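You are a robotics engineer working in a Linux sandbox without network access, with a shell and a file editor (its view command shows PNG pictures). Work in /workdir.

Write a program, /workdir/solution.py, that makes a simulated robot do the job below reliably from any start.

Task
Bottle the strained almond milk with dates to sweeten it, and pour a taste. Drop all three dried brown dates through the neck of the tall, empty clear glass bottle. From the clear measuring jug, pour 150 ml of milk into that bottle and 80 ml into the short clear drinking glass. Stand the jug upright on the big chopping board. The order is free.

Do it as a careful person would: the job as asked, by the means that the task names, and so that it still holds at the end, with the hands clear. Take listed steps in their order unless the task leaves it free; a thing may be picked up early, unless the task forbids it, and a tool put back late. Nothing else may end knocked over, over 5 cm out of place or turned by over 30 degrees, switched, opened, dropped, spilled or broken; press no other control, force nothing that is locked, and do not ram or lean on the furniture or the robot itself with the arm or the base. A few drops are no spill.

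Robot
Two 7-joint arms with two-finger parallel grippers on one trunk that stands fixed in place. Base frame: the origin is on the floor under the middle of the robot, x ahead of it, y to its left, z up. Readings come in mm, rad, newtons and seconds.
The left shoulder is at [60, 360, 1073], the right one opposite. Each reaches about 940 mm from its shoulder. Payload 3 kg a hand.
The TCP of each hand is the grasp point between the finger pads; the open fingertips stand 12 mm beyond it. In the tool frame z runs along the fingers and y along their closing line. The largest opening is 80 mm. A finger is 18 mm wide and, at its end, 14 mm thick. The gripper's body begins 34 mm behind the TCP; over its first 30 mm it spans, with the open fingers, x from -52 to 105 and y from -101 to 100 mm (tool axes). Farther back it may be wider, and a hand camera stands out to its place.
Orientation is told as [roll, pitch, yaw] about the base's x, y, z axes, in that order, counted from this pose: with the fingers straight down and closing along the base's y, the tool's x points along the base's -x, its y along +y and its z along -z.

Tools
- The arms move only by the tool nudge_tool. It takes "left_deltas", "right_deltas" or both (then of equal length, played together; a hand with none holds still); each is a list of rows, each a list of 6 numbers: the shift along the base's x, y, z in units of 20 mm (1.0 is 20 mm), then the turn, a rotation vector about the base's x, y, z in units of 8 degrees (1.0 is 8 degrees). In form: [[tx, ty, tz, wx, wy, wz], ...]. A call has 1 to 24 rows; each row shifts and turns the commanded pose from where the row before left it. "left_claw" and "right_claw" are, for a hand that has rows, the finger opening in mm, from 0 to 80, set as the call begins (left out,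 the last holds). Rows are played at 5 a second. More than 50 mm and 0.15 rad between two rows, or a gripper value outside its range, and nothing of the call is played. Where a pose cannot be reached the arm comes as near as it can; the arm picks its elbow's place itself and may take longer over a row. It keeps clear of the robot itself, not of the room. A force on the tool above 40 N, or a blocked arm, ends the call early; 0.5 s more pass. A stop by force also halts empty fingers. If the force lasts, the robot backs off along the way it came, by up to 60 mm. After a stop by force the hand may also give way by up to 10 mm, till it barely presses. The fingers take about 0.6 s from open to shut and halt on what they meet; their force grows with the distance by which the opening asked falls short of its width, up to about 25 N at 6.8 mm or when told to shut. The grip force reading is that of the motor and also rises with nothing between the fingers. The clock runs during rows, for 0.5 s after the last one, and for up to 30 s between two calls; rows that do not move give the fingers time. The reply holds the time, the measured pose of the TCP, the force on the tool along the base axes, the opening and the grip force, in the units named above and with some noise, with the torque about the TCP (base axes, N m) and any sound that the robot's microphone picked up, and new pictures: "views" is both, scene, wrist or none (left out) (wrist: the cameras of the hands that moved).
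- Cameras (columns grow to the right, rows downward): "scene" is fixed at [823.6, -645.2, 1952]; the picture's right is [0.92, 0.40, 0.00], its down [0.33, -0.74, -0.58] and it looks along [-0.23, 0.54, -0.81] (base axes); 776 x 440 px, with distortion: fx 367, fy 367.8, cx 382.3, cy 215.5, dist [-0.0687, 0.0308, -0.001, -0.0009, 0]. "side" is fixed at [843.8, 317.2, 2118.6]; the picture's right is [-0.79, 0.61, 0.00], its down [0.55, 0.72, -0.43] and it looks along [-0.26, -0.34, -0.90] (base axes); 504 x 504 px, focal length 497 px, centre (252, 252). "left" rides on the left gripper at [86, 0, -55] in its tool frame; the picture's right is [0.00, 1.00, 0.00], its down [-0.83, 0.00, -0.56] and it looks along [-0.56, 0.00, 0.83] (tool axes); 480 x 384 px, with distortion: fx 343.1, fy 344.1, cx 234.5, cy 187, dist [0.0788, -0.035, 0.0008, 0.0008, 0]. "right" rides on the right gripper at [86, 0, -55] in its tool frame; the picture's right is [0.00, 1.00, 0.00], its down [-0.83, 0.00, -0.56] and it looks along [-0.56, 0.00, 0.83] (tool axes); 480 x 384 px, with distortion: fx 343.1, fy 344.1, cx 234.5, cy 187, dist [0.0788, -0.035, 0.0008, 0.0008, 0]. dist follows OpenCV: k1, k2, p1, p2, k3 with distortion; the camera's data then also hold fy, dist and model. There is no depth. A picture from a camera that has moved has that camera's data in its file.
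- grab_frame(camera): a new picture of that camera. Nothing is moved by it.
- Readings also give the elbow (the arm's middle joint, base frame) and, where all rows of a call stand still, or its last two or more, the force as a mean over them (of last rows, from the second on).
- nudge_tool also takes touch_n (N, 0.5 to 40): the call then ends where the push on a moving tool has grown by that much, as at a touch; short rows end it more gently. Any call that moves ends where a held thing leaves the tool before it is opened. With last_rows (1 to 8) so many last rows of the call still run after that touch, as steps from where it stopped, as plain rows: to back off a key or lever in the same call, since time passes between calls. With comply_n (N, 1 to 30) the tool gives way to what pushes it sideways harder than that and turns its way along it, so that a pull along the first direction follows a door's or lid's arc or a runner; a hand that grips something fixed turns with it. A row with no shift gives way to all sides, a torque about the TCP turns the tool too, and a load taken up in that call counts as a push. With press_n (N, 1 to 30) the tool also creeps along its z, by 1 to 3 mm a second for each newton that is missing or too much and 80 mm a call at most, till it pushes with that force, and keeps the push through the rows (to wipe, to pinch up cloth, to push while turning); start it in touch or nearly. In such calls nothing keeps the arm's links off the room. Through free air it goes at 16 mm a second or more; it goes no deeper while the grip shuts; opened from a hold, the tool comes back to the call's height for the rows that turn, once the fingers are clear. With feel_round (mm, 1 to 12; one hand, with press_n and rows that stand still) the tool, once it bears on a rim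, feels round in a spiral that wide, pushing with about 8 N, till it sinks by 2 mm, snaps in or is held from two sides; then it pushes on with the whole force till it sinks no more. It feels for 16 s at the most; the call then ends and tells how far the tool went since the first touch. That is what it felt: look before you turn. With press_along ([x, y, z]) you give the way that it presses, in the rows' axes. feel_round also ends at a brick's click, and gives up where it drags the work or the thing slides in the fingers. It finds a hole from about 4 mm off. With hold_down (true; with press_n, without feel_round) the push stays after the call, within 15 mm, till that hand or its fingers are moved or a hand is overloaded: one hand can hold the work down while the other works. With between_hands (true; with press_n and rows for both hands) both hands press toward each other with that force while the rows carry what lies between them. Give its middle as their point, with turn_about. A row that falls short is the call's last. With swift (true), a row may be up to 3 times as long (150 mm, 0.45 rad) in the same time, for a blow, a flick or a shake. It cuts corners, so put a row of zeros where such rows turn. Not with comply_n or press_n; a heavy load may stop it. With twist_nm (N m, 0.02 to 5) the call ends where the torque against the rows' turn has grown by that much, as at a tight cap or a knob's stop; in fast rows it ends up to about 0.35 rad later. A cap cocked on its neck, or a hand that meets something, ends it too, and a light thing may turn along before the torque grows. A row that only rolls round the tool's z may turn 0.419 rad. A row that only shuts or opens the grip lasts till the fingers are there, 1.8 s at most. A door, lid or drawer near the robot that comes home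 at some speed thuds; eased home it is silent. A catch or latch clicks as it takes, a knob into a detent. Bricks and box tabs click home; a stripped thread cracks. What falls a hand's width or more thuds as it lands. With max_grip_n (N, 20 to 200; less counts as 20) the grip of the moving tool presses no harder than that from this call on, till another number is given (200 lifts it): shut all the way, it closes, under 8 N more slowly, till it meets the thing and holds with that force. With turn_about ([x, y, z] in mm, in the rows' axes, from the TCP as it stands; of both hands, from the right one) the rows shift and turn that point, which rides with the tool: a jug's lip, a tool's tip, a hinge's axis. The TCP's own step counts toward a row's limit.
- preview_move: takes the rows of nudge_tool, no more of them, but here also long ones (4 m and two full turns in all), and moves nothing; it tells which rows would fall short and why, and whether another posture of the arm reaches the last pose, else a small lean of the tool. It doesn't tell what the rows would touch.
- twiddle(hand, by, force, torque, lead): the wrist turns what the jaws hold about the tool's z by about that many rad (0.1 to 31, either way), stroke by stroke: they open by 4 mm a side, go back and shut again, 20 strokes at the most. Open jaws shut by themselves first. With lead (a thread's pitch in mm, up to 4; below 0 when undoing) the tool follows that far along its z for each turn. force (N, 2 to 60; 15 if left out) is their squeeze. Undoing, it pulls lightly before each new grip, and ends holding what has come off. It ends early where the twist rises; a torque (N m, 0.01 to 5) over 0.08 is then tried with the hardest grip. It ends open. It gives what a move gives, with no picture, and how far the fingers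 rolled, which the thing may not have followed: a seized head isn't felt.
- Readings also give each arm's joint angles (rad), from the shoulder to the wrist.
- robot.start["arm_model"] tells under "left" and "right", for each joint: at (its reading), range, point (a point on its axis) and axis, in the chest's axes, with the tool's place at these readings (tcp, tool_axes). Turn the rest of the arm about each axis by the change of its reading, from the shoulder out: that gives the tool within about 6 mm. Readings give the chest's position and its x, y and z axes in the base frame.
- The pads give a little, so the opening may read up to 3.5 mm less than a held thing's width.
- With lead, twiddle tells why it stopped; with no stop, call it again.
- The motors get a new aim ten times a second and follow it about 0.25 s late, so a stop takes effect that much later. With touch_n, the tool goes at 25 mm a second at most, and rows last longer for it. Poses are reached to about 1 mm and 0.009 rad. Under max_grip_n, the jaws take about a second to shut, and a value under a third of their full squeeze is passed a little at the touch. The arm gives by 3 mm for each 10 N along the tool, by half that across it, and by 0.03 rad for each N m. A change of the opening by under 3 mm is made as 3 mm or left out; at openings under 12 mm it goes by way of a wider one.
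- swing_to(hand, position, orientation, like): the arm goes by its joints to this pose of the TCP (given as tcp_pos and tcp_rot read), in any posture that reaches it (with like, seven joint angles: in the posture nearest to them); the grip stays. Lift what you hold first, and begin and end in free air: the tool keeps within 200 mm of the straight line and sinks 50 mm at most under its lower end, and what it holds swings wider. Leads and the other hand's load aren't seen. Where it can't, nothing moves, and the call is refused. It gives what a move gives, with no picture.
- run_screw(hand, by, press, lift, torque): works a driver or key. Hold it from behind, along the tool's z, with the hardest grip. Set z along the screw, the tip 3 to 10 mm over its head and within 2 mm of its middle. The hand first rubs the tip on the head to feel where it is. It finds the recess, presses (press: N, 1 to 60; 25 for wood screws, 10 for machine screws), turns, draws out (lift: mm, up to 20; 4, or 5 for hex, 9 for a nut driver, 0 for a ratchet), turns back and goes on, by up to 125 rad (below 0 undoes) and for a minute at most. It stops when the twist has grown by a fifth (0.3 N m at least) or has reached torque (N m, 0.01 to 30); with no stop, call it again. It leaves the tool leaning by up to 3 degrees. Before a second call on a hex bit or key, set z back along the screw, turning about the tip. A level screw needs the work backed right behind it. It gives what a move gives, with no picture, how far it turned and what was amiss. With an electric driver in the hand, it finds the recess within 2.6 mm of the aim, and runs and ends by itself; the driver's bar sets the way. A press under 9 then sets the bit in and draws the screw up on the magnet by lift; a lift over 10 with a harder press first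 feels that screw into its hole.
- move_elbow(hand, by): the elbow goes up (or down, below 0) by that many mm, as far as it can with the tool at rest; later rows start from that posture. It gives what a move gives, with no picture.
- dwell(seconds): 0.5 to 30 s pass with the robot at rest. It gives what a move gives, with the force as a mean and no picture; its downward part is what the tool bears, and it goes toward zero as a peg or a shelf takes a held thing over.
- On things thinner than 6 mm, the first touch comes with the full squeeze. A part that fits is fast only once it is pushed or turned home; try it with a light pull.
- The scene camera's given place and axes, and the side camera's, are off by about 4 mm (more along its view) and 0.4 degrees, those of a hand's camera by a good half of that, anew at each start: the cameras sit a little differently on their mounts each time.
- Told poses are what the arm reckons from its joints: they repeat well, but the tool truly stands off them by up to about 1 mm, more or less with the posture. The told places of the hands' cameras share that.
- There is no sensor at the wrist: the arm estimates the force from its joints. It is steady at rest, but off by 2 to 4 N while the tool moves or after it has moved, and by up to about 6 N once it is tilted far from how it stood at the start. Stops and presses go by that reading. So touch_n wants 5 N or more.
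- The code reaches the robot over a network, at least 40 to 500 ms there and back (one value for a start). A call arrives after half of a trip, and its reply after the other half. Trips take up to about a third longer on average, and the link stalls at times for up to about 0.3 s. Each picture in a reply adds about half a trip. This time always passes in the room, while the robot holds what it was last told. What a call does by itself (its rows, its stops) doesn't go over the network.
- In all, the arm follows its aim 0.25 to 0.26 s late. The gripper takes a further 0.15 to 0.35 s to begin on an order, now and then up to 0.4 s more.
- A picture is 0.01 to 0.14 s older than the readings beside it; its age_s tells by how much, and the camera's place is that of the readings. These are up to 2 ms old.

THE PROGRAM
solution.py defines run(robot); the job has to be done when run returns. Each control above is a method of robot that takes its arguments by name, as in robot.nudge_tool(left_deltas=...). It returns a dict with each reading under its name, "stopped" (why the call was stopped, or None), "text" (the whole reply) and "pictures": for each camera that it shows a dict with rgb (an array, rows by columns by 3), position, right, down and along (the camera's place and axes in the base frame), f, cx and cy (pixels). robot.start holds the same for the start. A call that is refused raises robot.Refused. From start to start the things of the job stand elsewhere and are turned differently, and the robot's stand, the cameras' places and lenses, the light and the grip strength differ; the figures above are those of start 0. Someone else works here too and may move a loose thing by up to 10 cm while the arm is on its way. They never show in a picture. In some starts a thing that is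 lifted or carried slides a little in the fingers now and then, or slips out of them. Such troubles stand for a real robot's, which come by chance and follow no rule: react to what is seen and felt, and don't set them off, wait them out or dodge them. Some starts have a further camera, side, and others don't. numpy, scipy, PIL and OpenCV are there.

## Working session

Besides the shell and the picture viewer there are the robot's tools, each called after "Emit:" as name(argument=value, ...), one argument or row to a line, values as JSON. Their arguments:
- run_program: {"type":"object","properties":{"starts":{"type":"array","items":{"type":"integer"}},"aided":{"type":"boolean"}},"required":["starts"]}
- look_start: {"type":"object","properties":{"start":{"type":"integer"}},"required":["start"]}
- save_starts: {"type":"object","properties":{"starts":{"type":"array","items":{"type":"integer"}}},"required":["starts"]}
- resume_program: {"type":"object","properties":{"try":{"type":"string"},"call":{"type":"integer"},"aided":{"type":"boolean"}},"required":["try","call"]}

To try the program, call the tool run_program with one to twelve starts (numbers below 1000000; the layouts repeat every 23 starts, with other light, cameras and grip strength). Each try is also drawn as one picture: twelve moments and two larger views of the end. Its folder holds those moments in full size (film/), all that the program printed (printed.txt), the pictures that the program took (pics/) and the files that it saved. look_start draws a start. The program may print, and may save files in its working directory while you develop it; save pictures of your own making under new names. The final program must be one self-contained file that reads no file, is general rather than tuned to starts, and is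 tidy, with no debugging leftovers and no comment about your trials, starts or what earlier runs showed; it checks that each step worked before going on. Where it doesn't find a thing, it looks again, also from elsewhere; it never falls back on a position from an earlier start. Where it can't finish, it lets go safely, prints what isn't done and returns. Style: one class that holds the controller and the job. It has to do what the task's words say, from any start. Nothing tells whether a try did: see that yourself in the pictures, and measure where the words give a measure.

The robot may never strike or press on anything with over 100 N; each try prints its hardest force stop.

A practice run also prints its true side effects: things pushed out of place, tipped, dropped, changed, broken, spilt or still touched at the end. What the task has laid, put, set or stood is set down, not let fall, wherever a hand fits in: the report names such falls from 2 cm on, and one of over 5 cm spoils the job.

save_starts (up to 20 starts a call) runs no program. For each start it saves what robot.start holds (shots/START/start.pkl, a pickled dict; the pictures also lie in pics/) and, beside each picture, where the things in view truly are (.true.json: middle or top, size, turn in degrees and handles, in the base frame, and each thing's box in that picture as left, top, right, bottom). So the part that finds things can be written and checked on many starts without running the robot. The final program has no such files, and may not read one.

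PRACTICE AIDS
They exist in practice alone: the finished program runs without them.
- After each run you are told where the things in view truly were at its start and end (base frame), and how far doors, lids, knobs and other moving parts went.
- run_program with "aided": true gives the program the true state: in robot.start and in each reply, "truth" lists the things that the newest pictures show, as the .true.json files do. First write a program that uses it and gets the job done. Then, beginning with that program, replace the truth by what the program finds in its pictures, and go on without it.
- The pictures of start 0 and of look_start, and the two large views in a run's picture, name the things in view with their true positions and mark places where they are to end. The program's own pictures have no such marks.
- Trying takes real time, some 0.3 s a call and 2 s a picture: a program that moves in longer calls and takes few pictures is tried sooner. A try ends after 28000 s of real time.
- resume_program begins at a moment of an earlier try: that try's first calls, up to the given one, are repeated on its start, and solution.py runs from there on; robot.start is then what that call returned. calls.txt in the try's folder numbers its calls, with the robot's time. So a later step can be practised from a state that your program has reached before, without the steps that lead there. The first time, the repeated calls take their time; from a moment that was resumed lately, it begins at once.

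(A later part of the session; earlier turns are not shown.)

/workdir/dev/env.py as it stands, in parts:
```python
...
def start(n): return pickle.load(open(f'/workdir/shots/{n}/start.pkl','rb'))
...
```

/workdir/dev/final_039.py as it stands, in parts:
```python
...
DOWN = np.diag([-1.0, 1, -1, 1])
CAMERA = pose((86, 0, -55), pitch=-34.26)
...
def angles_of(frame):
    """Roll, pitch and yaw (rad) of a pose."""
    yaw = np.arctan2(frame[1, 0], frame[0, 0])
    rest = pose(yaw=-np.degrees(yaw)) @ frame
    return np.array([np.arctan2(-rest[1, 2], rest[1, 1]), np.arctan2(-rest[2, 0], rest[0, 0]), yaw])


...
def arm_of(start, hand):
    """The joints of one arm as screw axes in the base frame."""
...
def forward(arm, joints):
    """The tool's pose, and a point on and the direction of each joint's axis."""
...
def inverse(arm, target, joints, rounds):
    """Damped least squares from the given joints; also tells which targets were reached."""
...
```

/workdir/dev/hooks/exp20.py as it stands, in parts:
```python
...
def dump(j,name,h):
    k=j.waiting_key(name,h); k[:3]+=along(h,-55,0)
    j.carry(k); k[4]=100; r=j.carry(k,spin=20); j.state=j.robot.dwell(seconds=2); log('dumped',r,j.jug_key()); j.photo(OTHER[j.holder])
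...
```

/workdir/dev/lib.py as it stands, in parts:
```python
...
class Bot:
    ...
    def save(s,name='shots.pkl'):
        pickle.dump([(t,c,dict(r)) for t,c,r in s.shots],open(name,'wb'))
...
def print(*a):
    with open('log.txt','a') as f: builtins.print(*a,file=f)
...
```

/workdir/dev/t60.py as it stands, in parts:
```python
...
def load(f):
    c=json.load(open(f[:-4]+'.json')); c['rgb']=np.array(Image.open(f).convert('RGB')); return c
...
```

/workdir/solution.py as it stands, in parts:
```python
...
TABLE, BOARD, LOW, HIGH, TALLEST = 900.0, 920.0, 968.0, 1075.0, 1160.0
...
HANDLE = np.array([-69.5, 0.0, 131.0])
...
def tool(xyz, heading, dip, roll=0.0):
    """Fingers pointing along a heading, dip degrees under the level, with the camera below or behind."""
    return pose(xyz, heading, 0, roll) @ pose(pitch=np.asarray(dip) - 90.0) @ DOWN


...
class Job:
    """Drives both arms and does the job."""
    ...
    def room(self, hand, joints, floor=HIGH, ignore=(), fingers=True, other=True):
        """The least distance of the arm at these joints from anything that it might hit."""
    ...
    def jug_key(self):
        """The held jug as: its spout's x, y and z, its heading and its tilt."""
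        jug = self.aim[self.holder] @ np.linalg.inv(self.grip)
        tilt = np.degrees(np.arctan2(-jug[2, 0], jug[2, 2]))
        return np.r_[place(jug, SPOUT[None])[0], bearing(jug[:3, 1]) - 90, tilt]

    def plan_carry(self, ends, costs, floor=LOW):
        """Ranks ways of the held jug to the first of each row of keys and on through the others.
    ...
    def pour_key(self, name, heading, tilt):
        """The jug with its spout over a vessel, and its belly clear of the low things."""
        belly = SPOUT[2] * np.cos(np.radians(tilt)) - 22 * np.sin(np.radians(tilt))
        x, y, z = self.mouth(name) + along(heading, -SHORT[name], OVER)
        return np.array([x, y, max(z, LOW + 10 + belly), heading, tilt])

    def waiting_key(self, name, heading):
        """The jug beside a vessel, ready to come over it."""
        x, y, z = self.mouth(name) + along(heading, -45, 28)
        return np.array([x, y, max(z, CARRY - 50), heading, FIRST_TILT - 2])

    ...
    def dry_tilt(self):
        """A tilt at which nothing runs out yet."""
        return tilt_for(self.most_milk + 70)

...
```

```bash
cd /workdir/dev; cat src/f_look.py; ls; cat fake.py | head -150; nproc
```

```text
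    # ------------------------------------------------------------------------------ looking

    def view(self, hand, picture):
        """A hand's picture made ready for use; the first ones with open fingers show how its camera sits."""
        if self.width(hand) > 78 and len(self.mounts[hand]) < 9:
            self.mounts[hand].append(mount_of(view_of(picture), self.tcp(hand), self.width(hand))[0])
        return view_of(picture, np.median(self.mounts[hand] or [(0, 0, 0)], 0))

    def photo(self, hand):
        return self.view(hand, self.robot.grab_frame(camera=hand)["pictures"][hand])

    def retire(self, hand):
        """Takes a hand up and out of the other's way."""
        arm = self.arms[hand]
        side = np.sign(arm.shoulder[1])
        rest = tool((400, 380 * side, 1330), 0, 90)[None, None]
        if np.linalg.norm(self.tcp(hand)[:3, 3] - rest[0, 0, :3, 3]) > 10:
            self.rise(hand)
            self.enter(hand, rest, self.plan(hand, rest, tries=20))

    def rise(self, hand):
        """Lifts a hand that is down among the things, as straight up as the arm allows."""
        lack = HIGH + 45 - self.aim[hand][2, 3]
        if lack > 15 or self.room(hand, self.joints(hand)) < 5:
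            inward, extra = grid([0, 30, 60, 100], [0, 40, 90])
            toward = bearing(self.arms[hand].shoulder - self.aim[hand][:3, 3])
            ends = shifted(self.aim[hand], along(toward, inward, max(lack, 10) + extra))
            for _, index, track in self.plan(hand, ends[:, None], inward / 100 + extra / 100, least=-50)[:1]:
                self.follow(hand, ends[index], speed=80)

    def hidden(self, eyes, target, name):
        """Whether some other tall thing stands between each of the eyes and the target."""
        points = target + np.linspace(0, 1, 30)[:, None, None] * (eyes - target)
        blocked = np.zeros(len(eyes), bool)
        for axis, radius, top in self.obstacles([name]):
            apart = np.linalg.norm(points[..., :2] - axis, axis=-1)
            blocked |= ((apart < radius + 30) & (points[..., 2] < top + 15)).any(0)
        return blocked

    def in_sight(self, name, watching, hand, busy):
        """Whether a busy arm leaves the view of a vessel's foot and mouth free, and a jug in it that of the foot."""
        eye = (watching @ CAMERA)[:3, 3]
        points = between(np.array([self.things[name] + (0, 0, 25), eye, self.mouth(name)]), 12)
        belly = [np.c_[place(np.linalg.inv(self.grip), np.array([[0, 0, 40.0]])), 70]] if hand == self.holder else []
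        centres, radii = arm_balls(self.arms[hand], busy, np.vstack([HAND_BALLS] + belly))
        gaps = np.linalg.norm(centres[..., None, :] - points, axis=-1) - radii[:, None]
        return min(gaps[:, :7 + len(HAND_BALLS)].min(), gaps[:, -1, :12].min()) > 15

    def viewpoints(self, hand, target, dips, distances, name, headings, costs, **scene):
        """Poses from which a hand's camera faces a point, and their ranking; the first values are preferred."""
        heading, dip, distance = grid(headings, dips, distances)
        paths = viewpoint(target, heading, dip, distance)[:, None]
        foot = self.things.get(name, np.asarray(target, float))
        cost = (np.repeat(costs, len(dips) * len(distances))
                + np.abs(dip - dips[0]) / 25 + np.abs(distance - distances[0]) / 120
                + 3 * self.hidden((paths[:, 0] @ CAMERA)[:, :3, 3], foot, name))
        return paths, self.plan(hand, paths, cost, tries=4, least=15, **scene)

    def look_from(self, hand, paths, ranking):
        """A picture from the best of the viewpoints, or None where the arm gets to none of them."""
        self.rise(hand)
        if self.enter(hand, paths, ranking) is None:
            return None
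        if self.width(hand) < 75:
            self.fingers(hand, 80)
        return self.photo(hand)

    def look_at(self, hand, target, dips, distances, name=None, aside=0.0):
        """A picture of a point from the hand's own side, or from so many degrees round from there."""
        turns = np.arange(-90, 91, 15)
        headings = bearing(target - self.arms[hand].shoulder) + aside + turns
        return self.look_from(hand, *self.viewpoints(hand, target, dips, distances, name, headings, np.abs(turns) / 40))

    def make_way(self, hand, busy):
        """Retires a hand that is in the way of the other arm's coming postures."""
        if self.gap_along(hand, self.joints(hand), busy) < 30:
            self.retire(hand)

    def gap_along(self, hand, joints, busy):
        """Room between this arm at the joints and the other arm at all of its busy postures."""
        centres, radii = arm_balls(self.arms[OTHER[hand]], busy, self.carried(OTHER[hand]))
        return self.gap_to_arm(OTHER[hand], centres, radii, joints).min()

    def nearest_hands(self, point):
        """The empty hands, the one with the nearer shoulder first."""
        return sorted((hand for hand in HANDS if hand != self.holder and not self.holds_date(hand)),
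                      key=lambda hand: np.linalg.norm(self.arms[hand].shoulder - point))

    def look_down(self, target, name=None, aside=0.0):
        """Pictures (one, or none where no hand gets there) of a place on the worktop from well above it."""
        for hand in self.nearest_hands(target):
            view = self.look_at(hand, np.r_[target[:2], BOARD + 30], (62, 52), (450, 520), name, aside)
            if view is not None:
                return [view]
        return []

    # ------------------------------------------------------------------------------ knowing where things are

    def survey(self):
        """Looks over the worktop and finds the board, the tall things and the dates."""
        pictures = self.robot.start["pictures"]
        scene, views = view_of(pictures["scene"]), [self.view(hand, pictures[hand]) for hand in HANDS]
        for places in (((780, 170, 0), (530, 190, -35)), ((700, 330, -30), (650, 60, 30))):
            for side in (1, -1):
                for x, y, aside in places:
                    views += self.look_down(np.array([x, side * y, BOARD]), aside=side * aside)
            self.board, quality = find_board(views + [scene])
            if quality > 0.8:
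                break
        else:
            raise RuntimeError("the chopping board is not to be seen")
        funnel = find_funnel(views + [scene])
        for name in ("bottle", "jug", "glass"):
            self.locate(name, views)
        if funnel is not None:
            self.things["funnel"] = funnel
        self.dates = self.dates_in(views, self.board[:3, 3], 420)

    def ground(self, points):
        """The height of the board or the table under each of the points."""
        local = (points[..., :2] - self.board[:2, 3]) @ self.board[:2, :2]
        return np.where((np.abs(local) < BOARD_SIZE / 2).all(-1), BOARD, TABLE)

    def spots(self, name, reach):
        """Places at which a vessel may stand: clear of the others, and within reach of where it was last."""
        xy = np.transpose(grid(np.arange(300, 1050, 7), np.arange(-500, 500, 7)))
        if name in self.things:
            xy = xy[np.linalg.norm(xy - self.things[name][:2], axis=1) < reach]
        for other in set(RINGS) - self.lost - {name, "jug" if self.holder else name}:
            xy = xy[np.linalg.norm(xy - self.things[other][:2], axis=1) > HULL[other][0][0] + 20]
        return np.c_[xy, self.ground(xy)]

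    def locate(self, name, views=()):
        """Finds a lost vessel, with pictures from more and more places until two of them agree on it."""
        views, spots, foot = list(views), self.spots(name, 270), self.things.get(name)
        for attempt, aside in enumerate((0, 45, 0, -45, 20, 0, -20, 60, 0)):
            if name in self.lost and views:
                foot, heading, fits = find_vessel(views, name, spots)
                if max(fits) > 0.46 and sum(fit > 0.36 for fit in fits) > 1:
                    self.note(name, foot, heading)
            if name not in self.lost:
                return
            if attempt % 3 == 2:
                foot = spots[self.random.integers(len(spots))]
            for view in self.look_down(foot, name, aside):
                views.append(view)
                if find_vessel([view], name, foot[None])[2][0] < 0.25:
                    spots = spots[np.linalg.norm(spots - foot, axis=1) > 15]
        raise RuntimeError(f"the {name} is not to be seen standing anywhere")

    def note(self, name, foot, heading):
        self.things[name] = foot
        self.lost.discard(name)
        if name == "jug":
            self.jug_heading = heading

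    def confirm(self, name, view):
        """Brings a vessel's place up to date from a picture; tells whether it stands as it was believed to."""
        if view is None:
            return False
        old, facing = self.things[name], self.jug_heading
        foot, heading, (here,) = find_vessel([view], name, old[None], facing)
        *elsewhere, (there,) = find_vessel([view], name, self.spots(name, 135), facing)
        if here > max(0.3, 0.75 * there):
            sight = old - view.eye
            if -sight[2] < np.linalg.norm(sight[:2]):
                # From low down, only a sideways shift can be measured well.
                side = along(bearing(sight) + 90)
                shift, _ = climb(lambda rows: likeness(view, name, pose(old + rows * side, heading))
                                 - 0.003 * rows[:, 0] ** 2, [0], [3])
                foot = old + shift * side
            self.note(name, foot, heading)
            return np.linalg.norm(foot - old) < 7 and abs(wrap(heading - facing)) < 10
        if there > 0.46:
            self.note(name, *elsewhere)
        else:
            self.lost.add(name)
        return False

    def dates_in(self, views, middle, reach):
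        """The missing dates within reach of a place as far as two pictures agree on them, the surest first."""
        found = np.vstack([np.zeros((0, 5))] + [find_dates(view, np.r_[middle[:2], level + DATE_MIDDLE], reach, 1.4)
                                                for view in views for level in (BOARD, TABLE)])
        found = found[found[:, 2] == self.ground(found) + DATE_MIDDLE]
        for axis, radius, _ in self.obstacles(()):
            found = found[np.linalg.norm(found[:, :2] - axis, axis=1) > radius + 10]
        together = np.linalg.norm(found[:, None, :2] - found[:, :2], axis=-1) < 10
        support = np.where(together.sum(1) > 1, together @ (7 - found[:, 4]) - found[:, 4], -np.inf)
        return list(found[peaks(support, found[:, :2], 18, DATES - self.dropped)])
build.py
cam.py
crop.py
data.py
env.py
fake.py
fakeall.sh
final_034.py
final_039.py
gather.py
gauge.py
hooks
levels.py
lib.py
m_left0.png
m_left1.png
m_scene0.png
m_scene1.png
m_scene2.png
m_scene3.png
mont.py
mont2.py
plan1.py
pours.py
seq.py
seq2.py
seq3.py
simpour.py
sol_022.py
spout.py
src
src_ctx4
src_ctx5
src_ctx6
src_ctx7a
src_ctx8a
t1.py
t10.py
t11.py
t12.py
t13.py
t14.py
t15.py
t16.py
t17.py
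t18.py
t19.py
t2.py
t20.py
t21.py
t21b.py
t22.py
t23.py
t24.py
t25.py
t26.py
t27.py
t28.py
t29.py
t3.py
t30.py
t31.py
t32.py
t33.py
t34.py
t35.py
t36.py
t37.py
t38.py
t39.py
t4.py
t40.py
t41.py
t42.py
t43.py
t44.py
t45.py
t46.py
t5.py
t6.py
t60.py
t61.py
t62.py
t63.py
t7.py
t8.py
t9.py
tab.py
tab2.py
v.png
v2.png
view.py
import sys,os,json,glob,pickle,time
import numpy as np
src=open('/workdir/solution.py').read(); exec(src)
class Fake:
    class Refused(Exception): pass
    def __init__(s,n,jitter=0):
        s.start=pickle.load(open(f'/workdir/shots/{n}/start.pkl','rb')); th={}
        for f in glob.glob(f'/workdir/shots/{n}/pics/*.true.json'):
            for t in json.load(open(f))['things']: th[(t['name'],tuple(t['centre']))]=t
        s.th=list(th.values()); s.t=0
        bx=[t for t in s.th if 'board' in t['name']][0]
        off={2:(0,-50),4:(0,-50),6:(50,0),8:(-50,-50),9:(0,50),10:(-50,-50),13:(-50,-50),15:(50,50),17:(0,-50),18:(0,-50),19:(-50,-50),20:(50,50),5:(0,50)}.get(n%23,(0,0))
        s.th.append(dict(name='funnel',centre=[555+off[0],368+off[1],962],yaw=90,tilt=0))
        if jitter:
            r=np.random.default_rng(jitter*100+n); R={'dried date':22,'glass bottle':48,'measuring jug':85,'drinking glass':40,'funnel':65}
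            for t in s.th:
                if t['name'] in R and t['name']!='funnel' and r.random()<0.4:
                    for k in range(50):
                        c=np.array(t['centre'])+along(r.uniform(0,360),r.uniform(40,100))
                        L=np.linalg.inv(pose(bx['centre'],bx['yaw']))@np.r_[c,1]; e=max(abs(L[0])-220,abs(L[1])-280)
                        ok=(e<-R[t['name']]) if t['name'] in('dried date','glass bottle') else e>R[t['name']]*.7 and c[0]>380
                        if ok and all(np.hypot(*(c-u['centre'])[:2])>R[t['name']]+R[u['name']] for u in s.th if u is not t and u['name'] in R):
                            t['centre']=list(c); t['yaw']+=r.uniform(-30,30); break
        s.arms={h:arm_of(s.start,h) for h in HANDS}; s.q={h:np.array(s.start[h+'_joint angles']) for h in HANDS}
        s.aim={h:forward(s.arms[h],s.q[h])[0] for h in HANDS}; s.w={h:80. for h in HANDS}; s.held={h:None for h in HANDS}; s.start['truth']=s.th; s.start.update(s.rep())
    def rep(s,**k):
        r=dict(stopped=None,text='',truth=s.th,time_s=round(s.t,1),pictures={c:{} for c in('left','right','scene')},**k)
        for h in HANDS:
            T=forward(s.arms[h],s.q[h])[0]; r[h+'_tcp_pos']=T[:3,3]; r[h+'_tcp_rot']=angles_of(T@DOWN); r[h+'_joint angles']=s.q[h]; r[h+'_width']=s.w[h]; r[h+'_finger_force']=5. if s.held[h] else 0.
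            if s.held[h]:
                t,G=s.held[h]; O=T@G; t['centre']=list(O[:3,3].round(1)); t['yaw']=float(bearing(O[:3,1])-90)
        return r
    def nudge_tool(s,**k):
        for h in HANDS:
            if h+'_deltas' not in k: continue
            if h+'_claw' in k:
                w=k[h+'_claw']; T=s.aim[h]
                if w>25 and s.held[h]:
                    t=s.held[h][0]; s.held[h]=None
                    if 'date' in t['name']: t['centre'][2]=938
                s.w[h]=w
                if w<20:
                    for t in s.th:
                        d=np.linalg.norm(T[:3,3]-t['centre'])
                        if 'date' in t['name'] and d<15: s.w[h]=17.5
                        elif 'jug' in t['name'] and d<105: s.w[h]=22 if (np.linalg.inv(pose(t['centre'],t['yaw']))@T)[0,3]>45 else 4.5
                        else: continue
                        s.held[h]=(t,np.linalg.inv(T)@pose(t['centre'],t['yaw']))
            s.t+=.6
            for row in k[h+'_deltas']:
                row=np.array(row,float); assert np.linalg.norm(row[:3])<=2.5 and np.linalg.norm(row[3:])*8<=8.59
                s.t+=.2
                if not row.any(): continue
                T=shifted(s.aim[h],row[:3]*20); T[:3,:3]=Rotation.from_rotvec(row[3:]*8,degrees=True).as_matrix()@T[:3,:3]; s.aim[h]=T
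                q,ok=inverse(s.arms[h],T[None],s.q[h][None],5); s.q[h]=q[0]
                if not ok[0]: s.aim[h]=forward(s.arms[h],q[0])[0]; break
        return s.rep()
    def swing_to(s,hand,position,orientation,like):
        r,p,y=np.degrees(orientation); T=pose(position,y,p,r)@DOWN; q,ok=inverse(s.arms[hand],T[None],np.array([like]),6); s.q[hand]=q[0]; s.aim[hand]=T; s.t+=2.5; return s.rep()
    def preview_move(s,**k): assert len(list(k.values())[0])<=24; return dict(text='every row is in reach',stopped=None)
    def grab_frame(s,camera): return s.rep()
    def dwell(s,seconds): s.t+=seconds; return s.rep()
if __name__=='__main__':
    jit=int(os.environ.get('JIT',0))
    for n in map(int,sys.argv[1:]):
        SIM.update(jug=315.,bottle=0.,glass=0.,t=0); d=f'/tmp/fake/{jit}_{n}'; os.makedirs(d,exist_ok=True); os.chdir(d); open('log.txt','w'); t=time.time(); f=Fake(n,jit)
        try: run(f)
        except Exception as e:
            import traceback; traceback.print_exc()
        L=open('log.txt').read().split('\n')
        o=[l.split('] ',1)[1].rsplit(' ',1)[0].replace("['",'').replace("']",'').replace(' -> ',':').replace(' []','').replace('_jug','')[:22] for l in L if l.startswith('[') and any(k in l for k in('turn_jug','bring','stand','take_jug','False','None')) and 'retire' not in l]
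        print(n,round(SIM['bottle']),round(SIM['glass']),'cpu %.0f sim %.0f'%(time.time()-t,f.t),'drops',sum('drop_date' in l and 'True' in l for l in L),'noroute',sum('no route' in l for l in L),'notarr',sum('not arr' in l for l in L),' | '.join(o),flush=True)
2
```

```bash
cd /workdir/runs/039_start224518; ls; ls pics | grep left; ls film; head -42 calls.txt | tr '\n' ';'; cat pics/052_left.json; ls /workdir/shots | head -80 | tr '\n' ' '
```

```text
calls.txt
film
film.png
pics
printed.txt
solution.py
000_left.json
000_left.png
002_left.json
002_left.png
005_left.json
005_left.png
013_left.json
013_left.png
027_left.json
027_left.png
032_left.json
032_left.png
052_left.json
052_left.png
00_0s.png
01_17s.png
02_32s.png
03_42s.png
04_55s.png
05_67s.png
06_87s.png
07_99s.png
08_111s.png
09_126s.png
10_141s.png
11_149s.png
1 2.7 s swing_to;2 2.9 s grab_frame;3 5.7 s swing_to;4 5.9 s grab_frame;5 7.6 s swing_to;6 7.8 s grab_frame;7 10.0 s swing_to;8 10.2 s grab_frame;9 16.6 s swing_to;10 19.6 s swing_to;11 19.8 s grab_frame;12 21.2 s nudge_tool;13 23.7 s nudge_tool;14 26.0 s nudge_tool;15 31.6 s nudge_tool;16 33.7 s nudge_tool;17 34.6 s nudge_tool;18 36.9 s nudge_tool;19 39.7 s nudge_tool;20 42.2 s nudge_tool;21 42.4 s grab_frame;22 45.4 s swing_to;23 48.1 s swing_to;24 50.8 s swing_to;25 51.0 s grab_frame;26 52.4 s nudge_tool;27 54.9 s nudge_tool;28 57.2 s nudge_tool;29 59.3 s nudge_tool;30 61.3 s nudge_tool;31 63.4 s swing_to;32 63.5 s grab_frame;33 66.9 s swing_to;34 67.1 s preview_move;35 72.6 s nudge_tool;36 77.0 s nudge_tool;37 79.2 s swing_to;38 81.3 s swing_to;39 81.5 s grab_frame;40 81.8 s grab_frame;41 82.1 s grab_frame;42 84.0 s nudge_tool;{"position": [790.9, 228.7, 1349.6], "right": [0.7092, -0.705, -0.0004], "down": [-0.6955, -0.6996, 0.1637], "along": [-0.1157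, -0.1159, -0.9865], "f": 343.1, "cx": 234.5, "cy": 187.0, "fy": 344.1, "dist": [0.0788, -0.035, 0.0008, 0.0008, 0], "model": "radial", "age_s": 0.024}0 1 10 11 12 13 14 15 16 17 18 19 2 20 21 22 23 24 25 26 27 28 29 3 30 31 32 33 34 35 36 37 38 39 4 5 6 7 8 9 
```

Emit:
save_starts(
  starts=[224518],
)

```text
shots/224518: start.pkl, pics/000_scene.true.json, pics/000_right.true.json, pics/000_left.true.json, pics/000_side.true.json
```

```bash
cd /workdir/dev; cat > t70.py <<'E'
import json,pickle,numpy as np
exec(open('final_039.py').read())
st=pickle.load(open('/workdir/shots/224518/start.pkl','rb'))
arm=arm_of(st,'left'); print(arm.low,arm.high)
def tcp(f):
    j=json.load(open(f)); C=np.eye(4); C[:3,3]=j['position']; 
    C[:3,2]=j['along']; C[:3,1]=j['right']; C[:3,0]=np.cross(j['right'],j['along'])
    return C@np.linalg.inv(CAMERA)
for n in ('000','027','032','052'):
    T=tcp(f'/workdir/runs/039_start224518/pics/{n}_left.json'); print(n,T[:3,3].round(),np.degrees(angles_of(T@DOWN)).round())
r=np.random.default_rng(0)
seeds=r.uniform(arm.low,arm.high,(600,7))
q,ok=inverse(arm,np.tile(T,(600,1,1)),seeds,60); q=q[ok]
el=forward(arm,q)[1][:,3]
o=np.argsort(q[:,2])
np.set_printoptions(suppress=True,linewidth=150)
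for i in o[::max(1,len(o)//40)]: print(q[i].round(2),el[i].round())
E
python3 t70.py
```

```text
[-2.86234 -1.72788 -2.86234  0.10472 -2.86234 -0.57596 -3.64774] [2.86234 1.72788 2.86234 3.03687 2.86234 3.12414 2.07694]
000 [ 304.  142. 1468.] [-0.  0.  0.]
027 [ 798.  346. 1131.] [   5.    1. -172.]
032 [ 752.  228. 1133.] [  0. -15.  48.]
052 [ 752.  190. 1264.] [  -0.   25. -135.]
[ 0.73  1.5  -2.61  0.99  1.9   2.09 -2.56] [ 320.  185. 1165.]
[ 1.04  1.1  -1.82  1.01  1.    1.67 -2.52] [ 267.  165. 1234.]
[ 2.8  -0.85 -1.65  0.99 -1.36  1.84 -1.76] [ 316.  363. 1276.]
[ 2.8  -0.91 -1.55  0.98 -1.46  1.89 -1.75] [ 322.  365. 1268.]
[ 2.8  -0.93 -1.52  0.98 -1.49  1.9  -1.75] [ 324.  366. 1265.]
[ 1.04  0.74 -1.28  1.05  0.4   1.47 -2.33] [ 244.  200. 1290.]
[ 0.98  0.64 -1.07  1.06  0.22  1.44 -2.26] [ 243.  218. 1303.]
[ 0.96  0.62 -1.02  1.06  0.18  1.43 -2.25] [ 243.  222. 1306.]
[ 0.95  0.6  -0.99  1.06  0.16  1.43 -2.23] [ 243.  225. 1307.]
[ 0.94  0.6  -0.98  1.06  0.15  1.43 -2.23] [ 243.  226. 1308.]
[ 0.84  0.53 -0.78  1.06  0.01  1.42 -2.17] [ 244.  241. 1315.]
[ 0.73  0.49 -0.58  1.06 -0.11  1.43 -2.12] [ 247.  255. 1320.]
[ 0.58  0.46 -0.36  1.06 -0.23  1.44 -2.07] [ 250.  269. 1323.]
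[ 0.5   0.45 -0.23  1.06 -0.29  1.45 -2.04] [ 252.  276. 1323.]
[ 0.34  0.44  0.01  1.05 -0.4   1.47 -2.  ] [ 257.  290. 1324.]
[ 0.19  0.45  0.25  1.05 -0.51  1.49 -1.96] [ 262.  302. 1323.]
[ 0.09  0.47  0.39  1.04 -0.58  1.51 -1.93] [ 266.  309. 1321.]
[ 0.04  0.48  0.47  1.04 -0.62  1.52 -1.92] [ 268.  313. 1320.]
[-0.05  0.5   0.63  1.03 -0.7   1.55 -1.89] [ 273.  322. 1317.]
[-0.11  0.53  0.75  1.02 -0.77  1.58 -1.87] [ 278.  328. 1314.]
[-0.18  0.58  0.9   1.02 -0.87  1.62 -1.84] [ 284.  336. 1310.]
[-0.23  0.61  1.    1.01 -0.94  1.64 -1.82] [ 288.  341. 1306.]
[-2.18 -1.26  1.06  0.99  1.29  1.81 -2.57] [ 284.  163. 1207.]
[-0.26  0.65  1.08  1.01 -1.    1.67 -1.81] [ 292.  346. 1302.]
[-0.27  0.67  1.14  1.   -1.05  1.69 -1.8 ] [ 295.  348. 1299.]
[-0.29  0.7   1.2   1.   -1.09  1.71 -1.79] [ 299.  351. 1296.]
[-0.32  0.76  1.33  0.99 -1.2   1.76 -1.77] [ 306.  357. 1288.]
[-2.08 -1.04  1.41  1.01  0.9   1.63 -2.5 ] [ 262.  168. 1244.]
[-2.07 -0.91  1.59  1.03  0.69  1.55 -2.44] [ 252.  178. 1265.]
[-0.33  0.95  1.66  0.98 -1.54  1.92 -1.75] [ 326.  366. 1262.]
[-2.08 -0.81  1.75  1.04  0.52  1.5  -2.38] [ 247.  190. 1280.]
[-2.1  -0.75  1.86  1.05  0.41  1.47 -2.34] [ 245.  199. 1289.]
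[-0.29  1.13  1.93  0.99 -1.86  2.07 -1.76] [ 343.  364. 1235.]
[-2.13 -0.68  1.99  1.06  0.29  1.45 -2.29] [ 243.  211. 1299.]
[-2.15 -0.66  2.03  1.06  0.26  1.44 -2.28] [ 243.  214. 1301.]
[-2.16 -0.64  2.06  1.06  0.23  1.44 -2.26] [ 243.  217. 1303.]
[-2.17 -0.63  2.09  1.06  0.21  1.44 -2.26] [ 243.  219. 1304.]
[-2.2  -0.6   2.15  1.06  0.16  1.43 -2.23] [ 243.  225. 1307.]
[-2.23 -0.58  2.21  1.06  0.11  1.43 -2.21] [ 243.  230. 1310.]
[-0.17  1.34  2.28  1.02 -2.32  2.25 -1.85] [ 361.  347. 1198.]
[-0.14  1.37  2.34  1.03 -2.4   2.28 -1.88] [ 364.  343. 1192.]
[-2.39 -0.5   2.52  1.06 -0.08  1.43 -2.13] [ 246.  252. 1319.]
[-2.49 -0.47  2.68  1.06 -0.17  1.43 -2.09] [ 248.  263. 1321.]
[-2.57 -0.45  2.8   1.06 -0.23  1.44 -2.07] [ 250.  270. 1323.]
```

View /workdir/runs/039_start224518/film/09_126s.png

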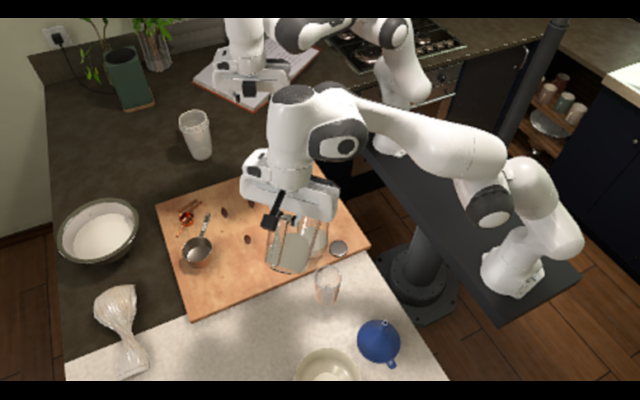

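```bash
cd /workdir/dev; cat > t71.py <<'E'
import json,pickle,glob,numpy as np,types
exec(open('/workdir/solution.py').read())
np.set_printoptions(suppress=True,linewidth=150,precision=2)
st=pickle.load(open('/workdir/shots/224518/start.pkl','rb'))
th={}
for f in glob.glob('/workdir/shots/224518/pics/*.true.json'):
    for t in json.load(open(f))['things']: th[(t['name'],tuple(t['centre']))]=t
for t in th.values(): print(t['name'],t['centre'],t['yaw'])
def tcp(f):
    j=json.load(open(f)); C=np.eye(4); C[:3,3]=j['position']; 
    C[:3,2]=j['along']; C[:3,1]=j['right']; C[:3,0]=np.cross(j['right'],j['along'])
    T=C@np.linalg.inv(CAMERA); T[:3,:3]=Rotation.from_matrix(T[:3,:3]).as_matrix(); return T
T=tcp('/workdir/runs/039_start224518/pics/052_left.json')
J=Job(types.SimpleNamespace(start=st)); J.state=dict(st)
g=lambda n:[t for t in th.values() if n in t['name']][0]
J.things['bottle']=np.r_[g('glass bottle')['centre'][:2],920.]
J.things['glass']=np.r_[g('drinking')['centre'][:2],900.]
J.things['jug']=np.r_[790,330,900.]
J.holder='left'; J.grip=tool(HANDLE,0,75)
for seed in ([0.5,0.45,-0.23,1.06,-.29,1.45,-2.04],[-0.23,0.61,1,1.01,-.94,1.64,-1.82],[.98,.64,-1.07,1.06,.22,1.44,-2.26]):
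    q,ok=inverse(J.arms['left'],T[None],np.array([seed]),20)
    J.state['left_joint angles']=q[0]; J.aim['left']=T
    print('key',J.jug_key(),'wait',J.waiting_key('bottle',-135),'room',J.room('left',q[0],floor=LOW,other=False))
    headings = np.arange(0, 360, 15.0); name='glass'
    ends = [[J.waiting_key(name, heading), J.pour_key(name, heading, J.dry_tilt()), J.pour_key(name, heading, 82)] for heading in headings]
    r=J.plan_carry(np.array(ends),np.zeros(24)); print(len(r),[(round(c,1),k[-1,3]) for c,k,_ in r[:5]])
E
python3 t71.py
```

```text
dried date [751.0, -148.0, 928.0] 90.0
glass bottle [639.0, 78.0, 1038.0] 90.0
dried date [842.0, -148.0, 927.0] 91.0
dried date [809.0, -21.0, 928.0] 90.0
measuring jug [872.0, 265.0, 972.0] -23.0
drinking glass [670.0, 233.0, 955.0] 77.0
big chopping board [758.0, -67.0, 910.0] 90.0
key [ 671.63  108.8  1182.65 -134.83   39.83] wait [ 670.82  109.82 1184.   -135.     40.  ] room 33.24745784583972
35 [(np.float64(2.2), np.float64(-90.0)), (np.float64(2.2), np.float64(-105.0)), (np.float64(2.3), np.float64(-120.0)), (np.float64(2.3), np.float64(-90.0)), (np.float64(2.3), np.float64(-75.0))]
key [ 671.63  108.8  1182.65 -134.83   39.83] wait [ 670.82  109.82 1184.   -135.     40.  ] room 33.247457845839584
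45 [(np.float64(2.5), np.float64(-105.0)), (np.float64(2.5), np.float64(-120.0)), (np.float64(2.5), np.float64(-90.0)), (np.float64(2.5), np.float64(-135.0)), (np.float64(2.5), np.float64(-75.0))]
key [ 671.63  108.8  1182.65 -134.83   39.83] wait [ 670.82  109.82 1184.   -135.     40.  ] room 33.24745784583948
30 [(np.float64(2.5), np.float64(-90.0)), (np.float64(2.5), np.float64(-105.0)), (np.float64(2.5), np.float64(-90.0)), (np.float64(2.6), np.float64(-120.0)), (np.float64(2.6), np.float64(-75.0))]
```

```bash
cd /workdir/dev; cat > t72.py <<'E'
exec(open('t71.py').read().split('for seed in')[0])
arm=J.arms['left']
r=np.random.default_rng(0)
q,ok=inverse(arm,np.tile(T,(600,1,1)),r.uniform(arm.low,arm.high,(600,7)),60); q=q[ok]
q=q[np.argsort(q[:,2])][::8]
headings = np.arange(0, 360, 15.0); name='glass'
for qq in q:
    J.state['left_joint angles']=qq; J.aim['left']=T
    ends = [[J.waiting_key(name, heading), J.pour_key(name, heading, J.dry_tilt()), J.pour_key(name, heading, 82)] for heading in headings]
    r=J.plan_carry(np.array(ends),np.zeros(24)); print(qq,forward(arm,qq)[1][3].round(),round(float(J.room('left',qq,floor=LOW,other=False))),len(r))
E
python3 t72.py | tail -45
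```

```text
dried date [751.0, -148.0, 928.0] 90.0
glass bottle [639.0, 78.0, 1038.0] 90.0
dried date [842.0, -148.0, 927.0] 91.0
dried date [809.0, -21.0, 928.0] 90.0
measuring jug [872.0, 265.0, 972.0] -23.0
drinking glass [670.0, 233.0, 955.0] 77.0
big chopping board [758.0, -67.0, 910.0] 90.0
[ 0.73  1.5  -2.61  0.99  1.9   2.09 -2.56] [ 320.  185. 1165.] 33 0
[ 1.04  1.1  -1.82  1.01  0.99  1.67 -2.52] [ 266.  165. 1235.] 33 1
[ 1.07  0.91 -1.55  1.03  0.69  1.55 -2.44] [ 252.  178. 1265.] 33 13
[ 1.05  0.77 -1.32  1.05  0.45  1.48 -2.35] [ 245.  196. 1286.] 33 25
[ 0.98  0.63 -1.06  1.06  0.22  1.44 -2.26] [ 243.  219. 1304.] 33 30
[ 0.95  0.6  -0.99  1.06  0.16  1.43 -2.23] [ 243.  225. 1307.] 33 31
[ 0.93  0.59 -0.96  1.06  0.13  1.43 -2.22] [ 243.  227. 1309.] 33 31
[ 0.72  0.49 -0.58  1.06 -0.11  1.43 -2.12] [ 247.  255. 1320.] 33 33
[ 0.52  0.45 -0.26  1.06 -0.27  1.44 -2.05] [ 252.  274. 1323.] 33 35
[ 0.27  0.44  0.11  1.05 -0.45  1.48 -1.98] [ 259.  295. 1323.] 33 35
[ 0.09  0.47  0.39  1.04 -0.58  1.51 -1.93] [ 266.  309. 1321.] 33 36
[-0.03  0.5   0.59  1.03 -0.68  1.55 -1.9 ] [ 272.  320. 1318.] 33 41
[-0.13  0.54  0.78  1.02 -0.79  1.59 -1.86] [ 279.  330. 1313.] 33 45
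[-0.23  0.61  1.    1.01 -0.94  1.64 -1.82] [ 288.  341. 1306.] 33 44
[-0.25  0.64  1.08  1.01 -1.    1.67 -1.81] [ 292.  345. 1302.] 33 45
[-0.27  0.67  1.14  1.   -1.05  1.69 -1.8 ] [ 295.  348. 1299.] 33 43
[-0.32  0.76  1.33  0.99 -1.2   1.76 -1.77] [ 306.  357. 1288.] 33 44
[-2.08 -1.    1.46  1.02  0.84  1.6  -2.48] [ 259.  171. 1250.] 33 5
[-0.33  0.95  1.66  0.98 -1.54  1.92 -1.75] [ 326.  366. 1262.] 33 40
[-0.32  1.05  1.81  0.98 -1.7   2.   -1.75] [ 336.  366. 1248.] 33 37
[-0.29  1.13  1.93  0.99 -1.86  2.07 -1.76] [ 343.  364. 1235.] 33 33
[-2.14 -0.66  2.02  1.06  0.26  1.44 -2.28] [ 243.  214. 1301.] 33 35
[-0.25  1.21  2.06  1.   -2.02  2.14 -1.79] [ 351.  360. 1222.] 33 27
[-2.19 -0.61  2.13  1.06  0.18  1.43 -2.24] [ 243.  223. 1306.] 33 32
[-2.24 -0.57  2.25  1.06  0.09  1.43 -2.2 ] [ 243.  233. 1312.] 33 32
[-0.14  1.37  2.34  1.03 -2.4   2.28 -1.88] [ 364.  343. 1192.] 33 0
[-2.46 -0.48  2.62  1.06 -0.14  1.43 -2.1 ] [ 248.  259. 1321.] 33 31
[-2.57 -0.45  2.8   1.06 -0.23  1.44 -2.07] [ 250.  270. 1323.] 33 27
```

```bash
cd /workdir/runs/039_start224518; python3 -c "
from PIL import Image
fs=['pics/052_left.png','pics/053_right.png','pics/089_right.png','pics/095_right.png','pics/098_right.png','pics/100_right.png']
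W=Image.new('RGB',(1440,768))
for i,f in enumerate(fs): W.paste(Image.open(f),(480*(i%3),384*(i//3)))
W.save('/tmp/m.png')"; ls pics/*.png | tr '\n' ' '
```

```text
pics/000_left.png pics/000_right.png pics/000_scene.png pics/000_side.png pics/002_left.png pics/005_left.png pics/007_right.png pics/009_right.png pics/013_left.png pics/027_left.png pics/032_left.png pics/041_right.png pics/051_right.png pics/052_left.png pics/053_right.png pics/055_right.png pics/058_right.png pics/060_right.png pics/062_right.png pics/064_right.png pics/067_right.png pics/069_right.png pics/071_right.png pics/074_right.png pics/076_right.png pics/078_right.png pics/080_right.png pics/083_right.png pics/085_right.png pics/087_right.png pics/089_right.png pics/095_right.png pics/098_right.png pics/100_right.png pics/104_right.png pics/107_right.png pics/111_right.png pics/115_right.png pics/118_right.png 
```

View /tmp/m.png

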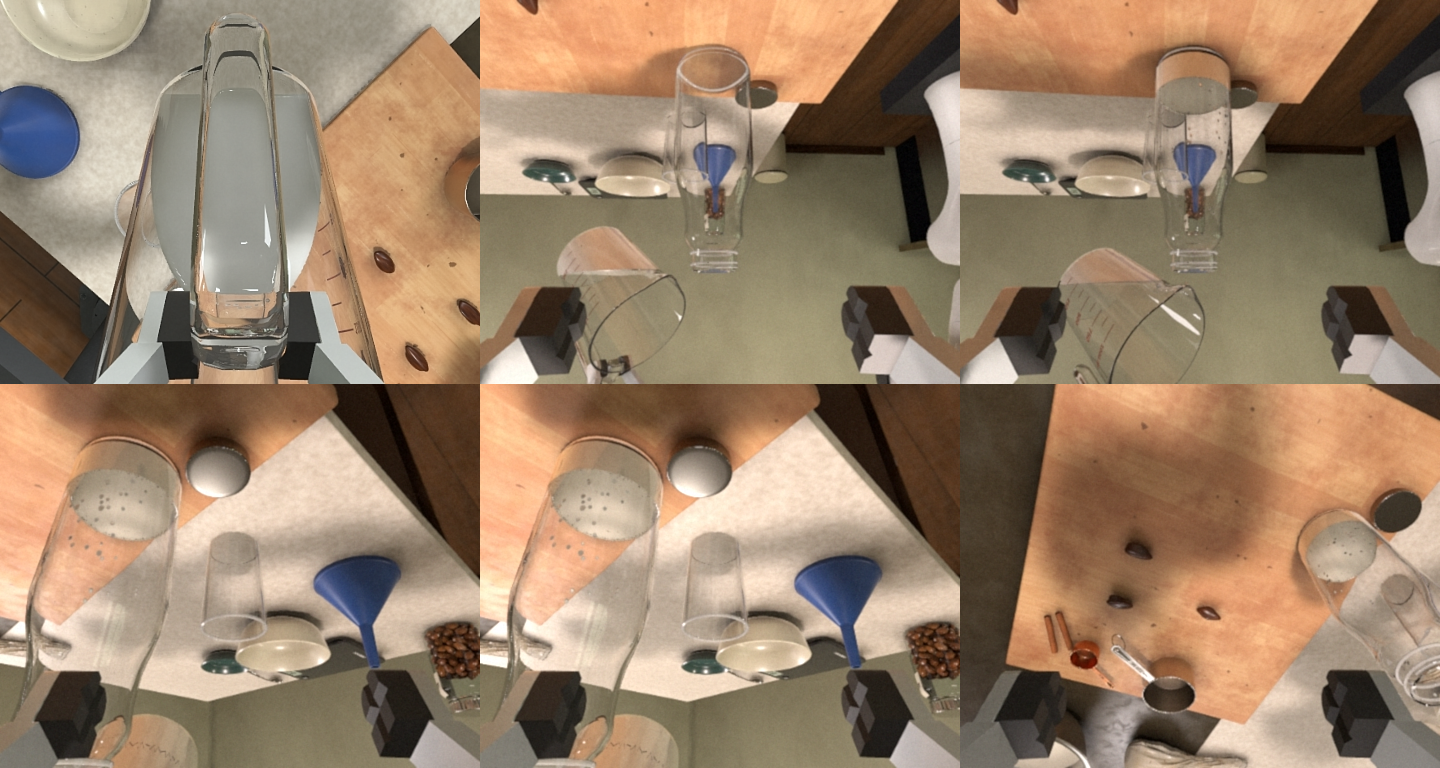

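```bash
cd /workdir/dev; ls hooks; cat build.py; cat > hooks/probe75.py <<'E'

import pickle
def run(robot):
    st = robot.start
    pickle.dump({k: v for k, v in st.items() if k != "pictures"}, open("state75.pkl", "wb"))
    print([k for k in st])
    for k in st:
        if k.startswith("left_") or k.startswith("right_"):
            print(k, st[k])
    r = robot.move_elbow(hand="left", by=150)
    print(r["text"])
E
python3 build.py probe75; tail -15 ../solution.py
```

```text
cal.py
calg.py
exp20.py
exp_date.py
exp_date2.py
exp_job.py
exp_slip.py
exp_slosh.py
log.py
lose.py
m1.py
m2.py
m3.py
misbelief.py
mix.py
stub.py
stub2.py
trace.py
v0.py
x_date.py
x_head.py
import sys,glob
src=sorted(glob.glob('/workdir/dev/src/*.py'))
out=''.join(open(f).read() for f in src)
for f in sys.argv[1:]: out+='\n\n'+open('/workdir/dev/hooks/'+f+'.py').read()
open('/workdir/solution.py','w').write(out)
def run(robot):
    Job(robot).run()



import pickle
def run(robot):
    st = robot.start
    pickle.dump({k: v for k, v in st.items() if k != "pictures"}, open("state75.pkl", "wb"))
    print([k for k in st])
    for k in st:
        if k.startswith("left_") or k.startswith("right_"):
            print(k, st[k])
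    r = robot.move_elbow(hand="left", by=150)
    print(r["text"])
```

Emit:
resume_program(
  try="039_start224518",
  call=75,
)

```text
start 224518: the program ran to its end; ended at 113 s after 1 calls; force stops 0; side effects: measuring jug tipped; measuring jug is still touched; picture: runs/041_start224518/film.png
truly, at the start (base frame, mm): dried date middle [751.0, -148.0, 928.0], turned 90.0 degrees; glass bottle middle [639.0, 78.0, 1038.0], turned 90.0 degrees; dried date middle [842.0, -148.0, 927.0], turned 91.0 degrees; dried date middle [809.0, -21.0, 928.0], turned 90.0 degrees; measuring jug middle [872.0, 265.0, 972.0], turned -23.0 degrees; drinking glass middle [670.0, 233.0, 955.0], turned 77.0 degrees; big chopping board middle [758.0, -67.0, 910.0], turned 90.0 degrees
truly, at the end (base frame, mm): dried date middle [751.0, -148.0, 928.0], turned 90.0 degrees; glass bottle middle [639.0, 78.0, 1038.0], turned 90.0 degrees; dried date middle [842.0, -148.0, 927.0], turned 91.0 degrees; dried date middle [809.0, -21.0, 928.0], turned 90.0 degrees; measuring jug middle [751.0, 189.0, 1183.0], turned 45.0 degrees; drinking glass middle [670.0, 233.0, 955.0], turned 77.0 degrees; big chopping board middle [758.0, -67.0, 910.0], turned 90.0 degrees; cinnamon stick middle [928.0, -210.0, 925.0], turned 27.0 degrees; cinnamon stick middle [942.0, -228.0, 925.0], turned 20.0 degrees; bottle lid middle [576.0, 124.0, 926.0], turned 90.0 degrees; copper measuring scoop middle [973.0, -147.0, 931.0], turned 52.0 degrees; blender cup middle [831.0, -466.0, 984.0], turned 90.0 degrees; steel measuring cup middle [933.0, -63.0, 943.0], turned -121.0 degrees; top peninsula chest drawer middle [765.0, -182.0, 779.0], slid to 0.0 (shut 0.0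, open 475.0); funnel middle [605.0, 418.0, 962.0], turned 90.0 degrees; cream bowl middle [780.0, 455.0, 932.0], turned 90.0 degrees
truly, parts that move: hanging ring turns from -80 (shut) to 80 (open) degrees: -0 at the start, -0 to -0 on the way, -0 at the end; kitchen scale tare button slides from 0 (shut) to 2 (open) mm: -0 at the start, -0 to -0 on the way, -0 at the end; top peninsula chest drawer slides from 0 (shut) to 475 (open) mm: 0 at the start, 0 to 0 on the way, 0 at the end
['stopped', 'text', 'time_s', 'left_tcp_pos', 'left_tcp_rot', 'left_wrist_force', 'left_torque', 'left_width', 'left_finger_force', 'left_joint angles', 'left_elbow', 'right_tcp_pos', 'right_tcp_rot', 'right_wrist_force', 'right_torque', 'right_width', 'right_finger_force', 'right_joint angles', 'right_elbow', "left joints allow a turn about the tool's z of", 'chest position', 'chest axes', 'pictures', 'arm_model']
left_tcp_pos [754.6, 192.0, 1265.3]
left_tcp_rot [0.0, 0.211, -2.359]
left_wrist_force [-2.2, 0.0, -2.8]
left_torque [0.17, -0.11, -0.05]
left_width 21.9
left_finger_force 23.9
left_joint angles [0.234, 0.681, 0.154, 0.597, -0.291, 1.77, -2.084]
left_elbow [312.1, 287.0, 1266.9]
right_tcp_pos [660.9, -175.7, 1184.4]
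right_tcp_rot [0.002, -0.695, 1.658]
right_wrist_force [0.7, 0.4, -1.4]
right_torque [0.07, -0.17, 0.11]
right_width 80.0
right_finger_force 0.1
right_joint angles [0.169, 0.175, -0.072, 1.653, 0.724, 1.372, -1.731]
right_elbow [195.0, -343.1, 1369.9]
time_s: 113.4
left_tcp_pos: [754.5, 192.4, 1264.5]
left_tcp_rot: [0.002, 0.202, -2.358]
left_wrist_force: [-0.8, -1.6, -3.7]
left_torque: [0.33, 0.0, 0.04]
left_width: 21.9
left_finger_force: 24.0
left_joint angles: [0.23, 0.684, 0.155, 0.592, -0.286, 1.773, -2.084]
left_elbow: [313.0, 287.9, 1267.0]
left hand out of reach, approached as far as the arm can: row 1
right_tcp_pos: [661.2, -175.8, 1184.3]
right_tcp_rot: [0.002, -0.695, 1.658]
right_wrist_force: [0.8, 0.7, -2.3]
right_torque: [0.08, -0.16, 0.09]
right_width: 80.0
right_finger_force: 0.0
right_joint angles: [0.169, 0.175, -0.072, 1.651, 0.724, 1.372, -1.731]
right_elbow: [195.0, -343.1, 1369.9]
chest position: [0.2, -0.1, 1072.9]
chest axes: [[1.0, 0.0, -0.0001], [0.0, 1.0, 0.0], [0.0001, 0.0, 1.0]]
```

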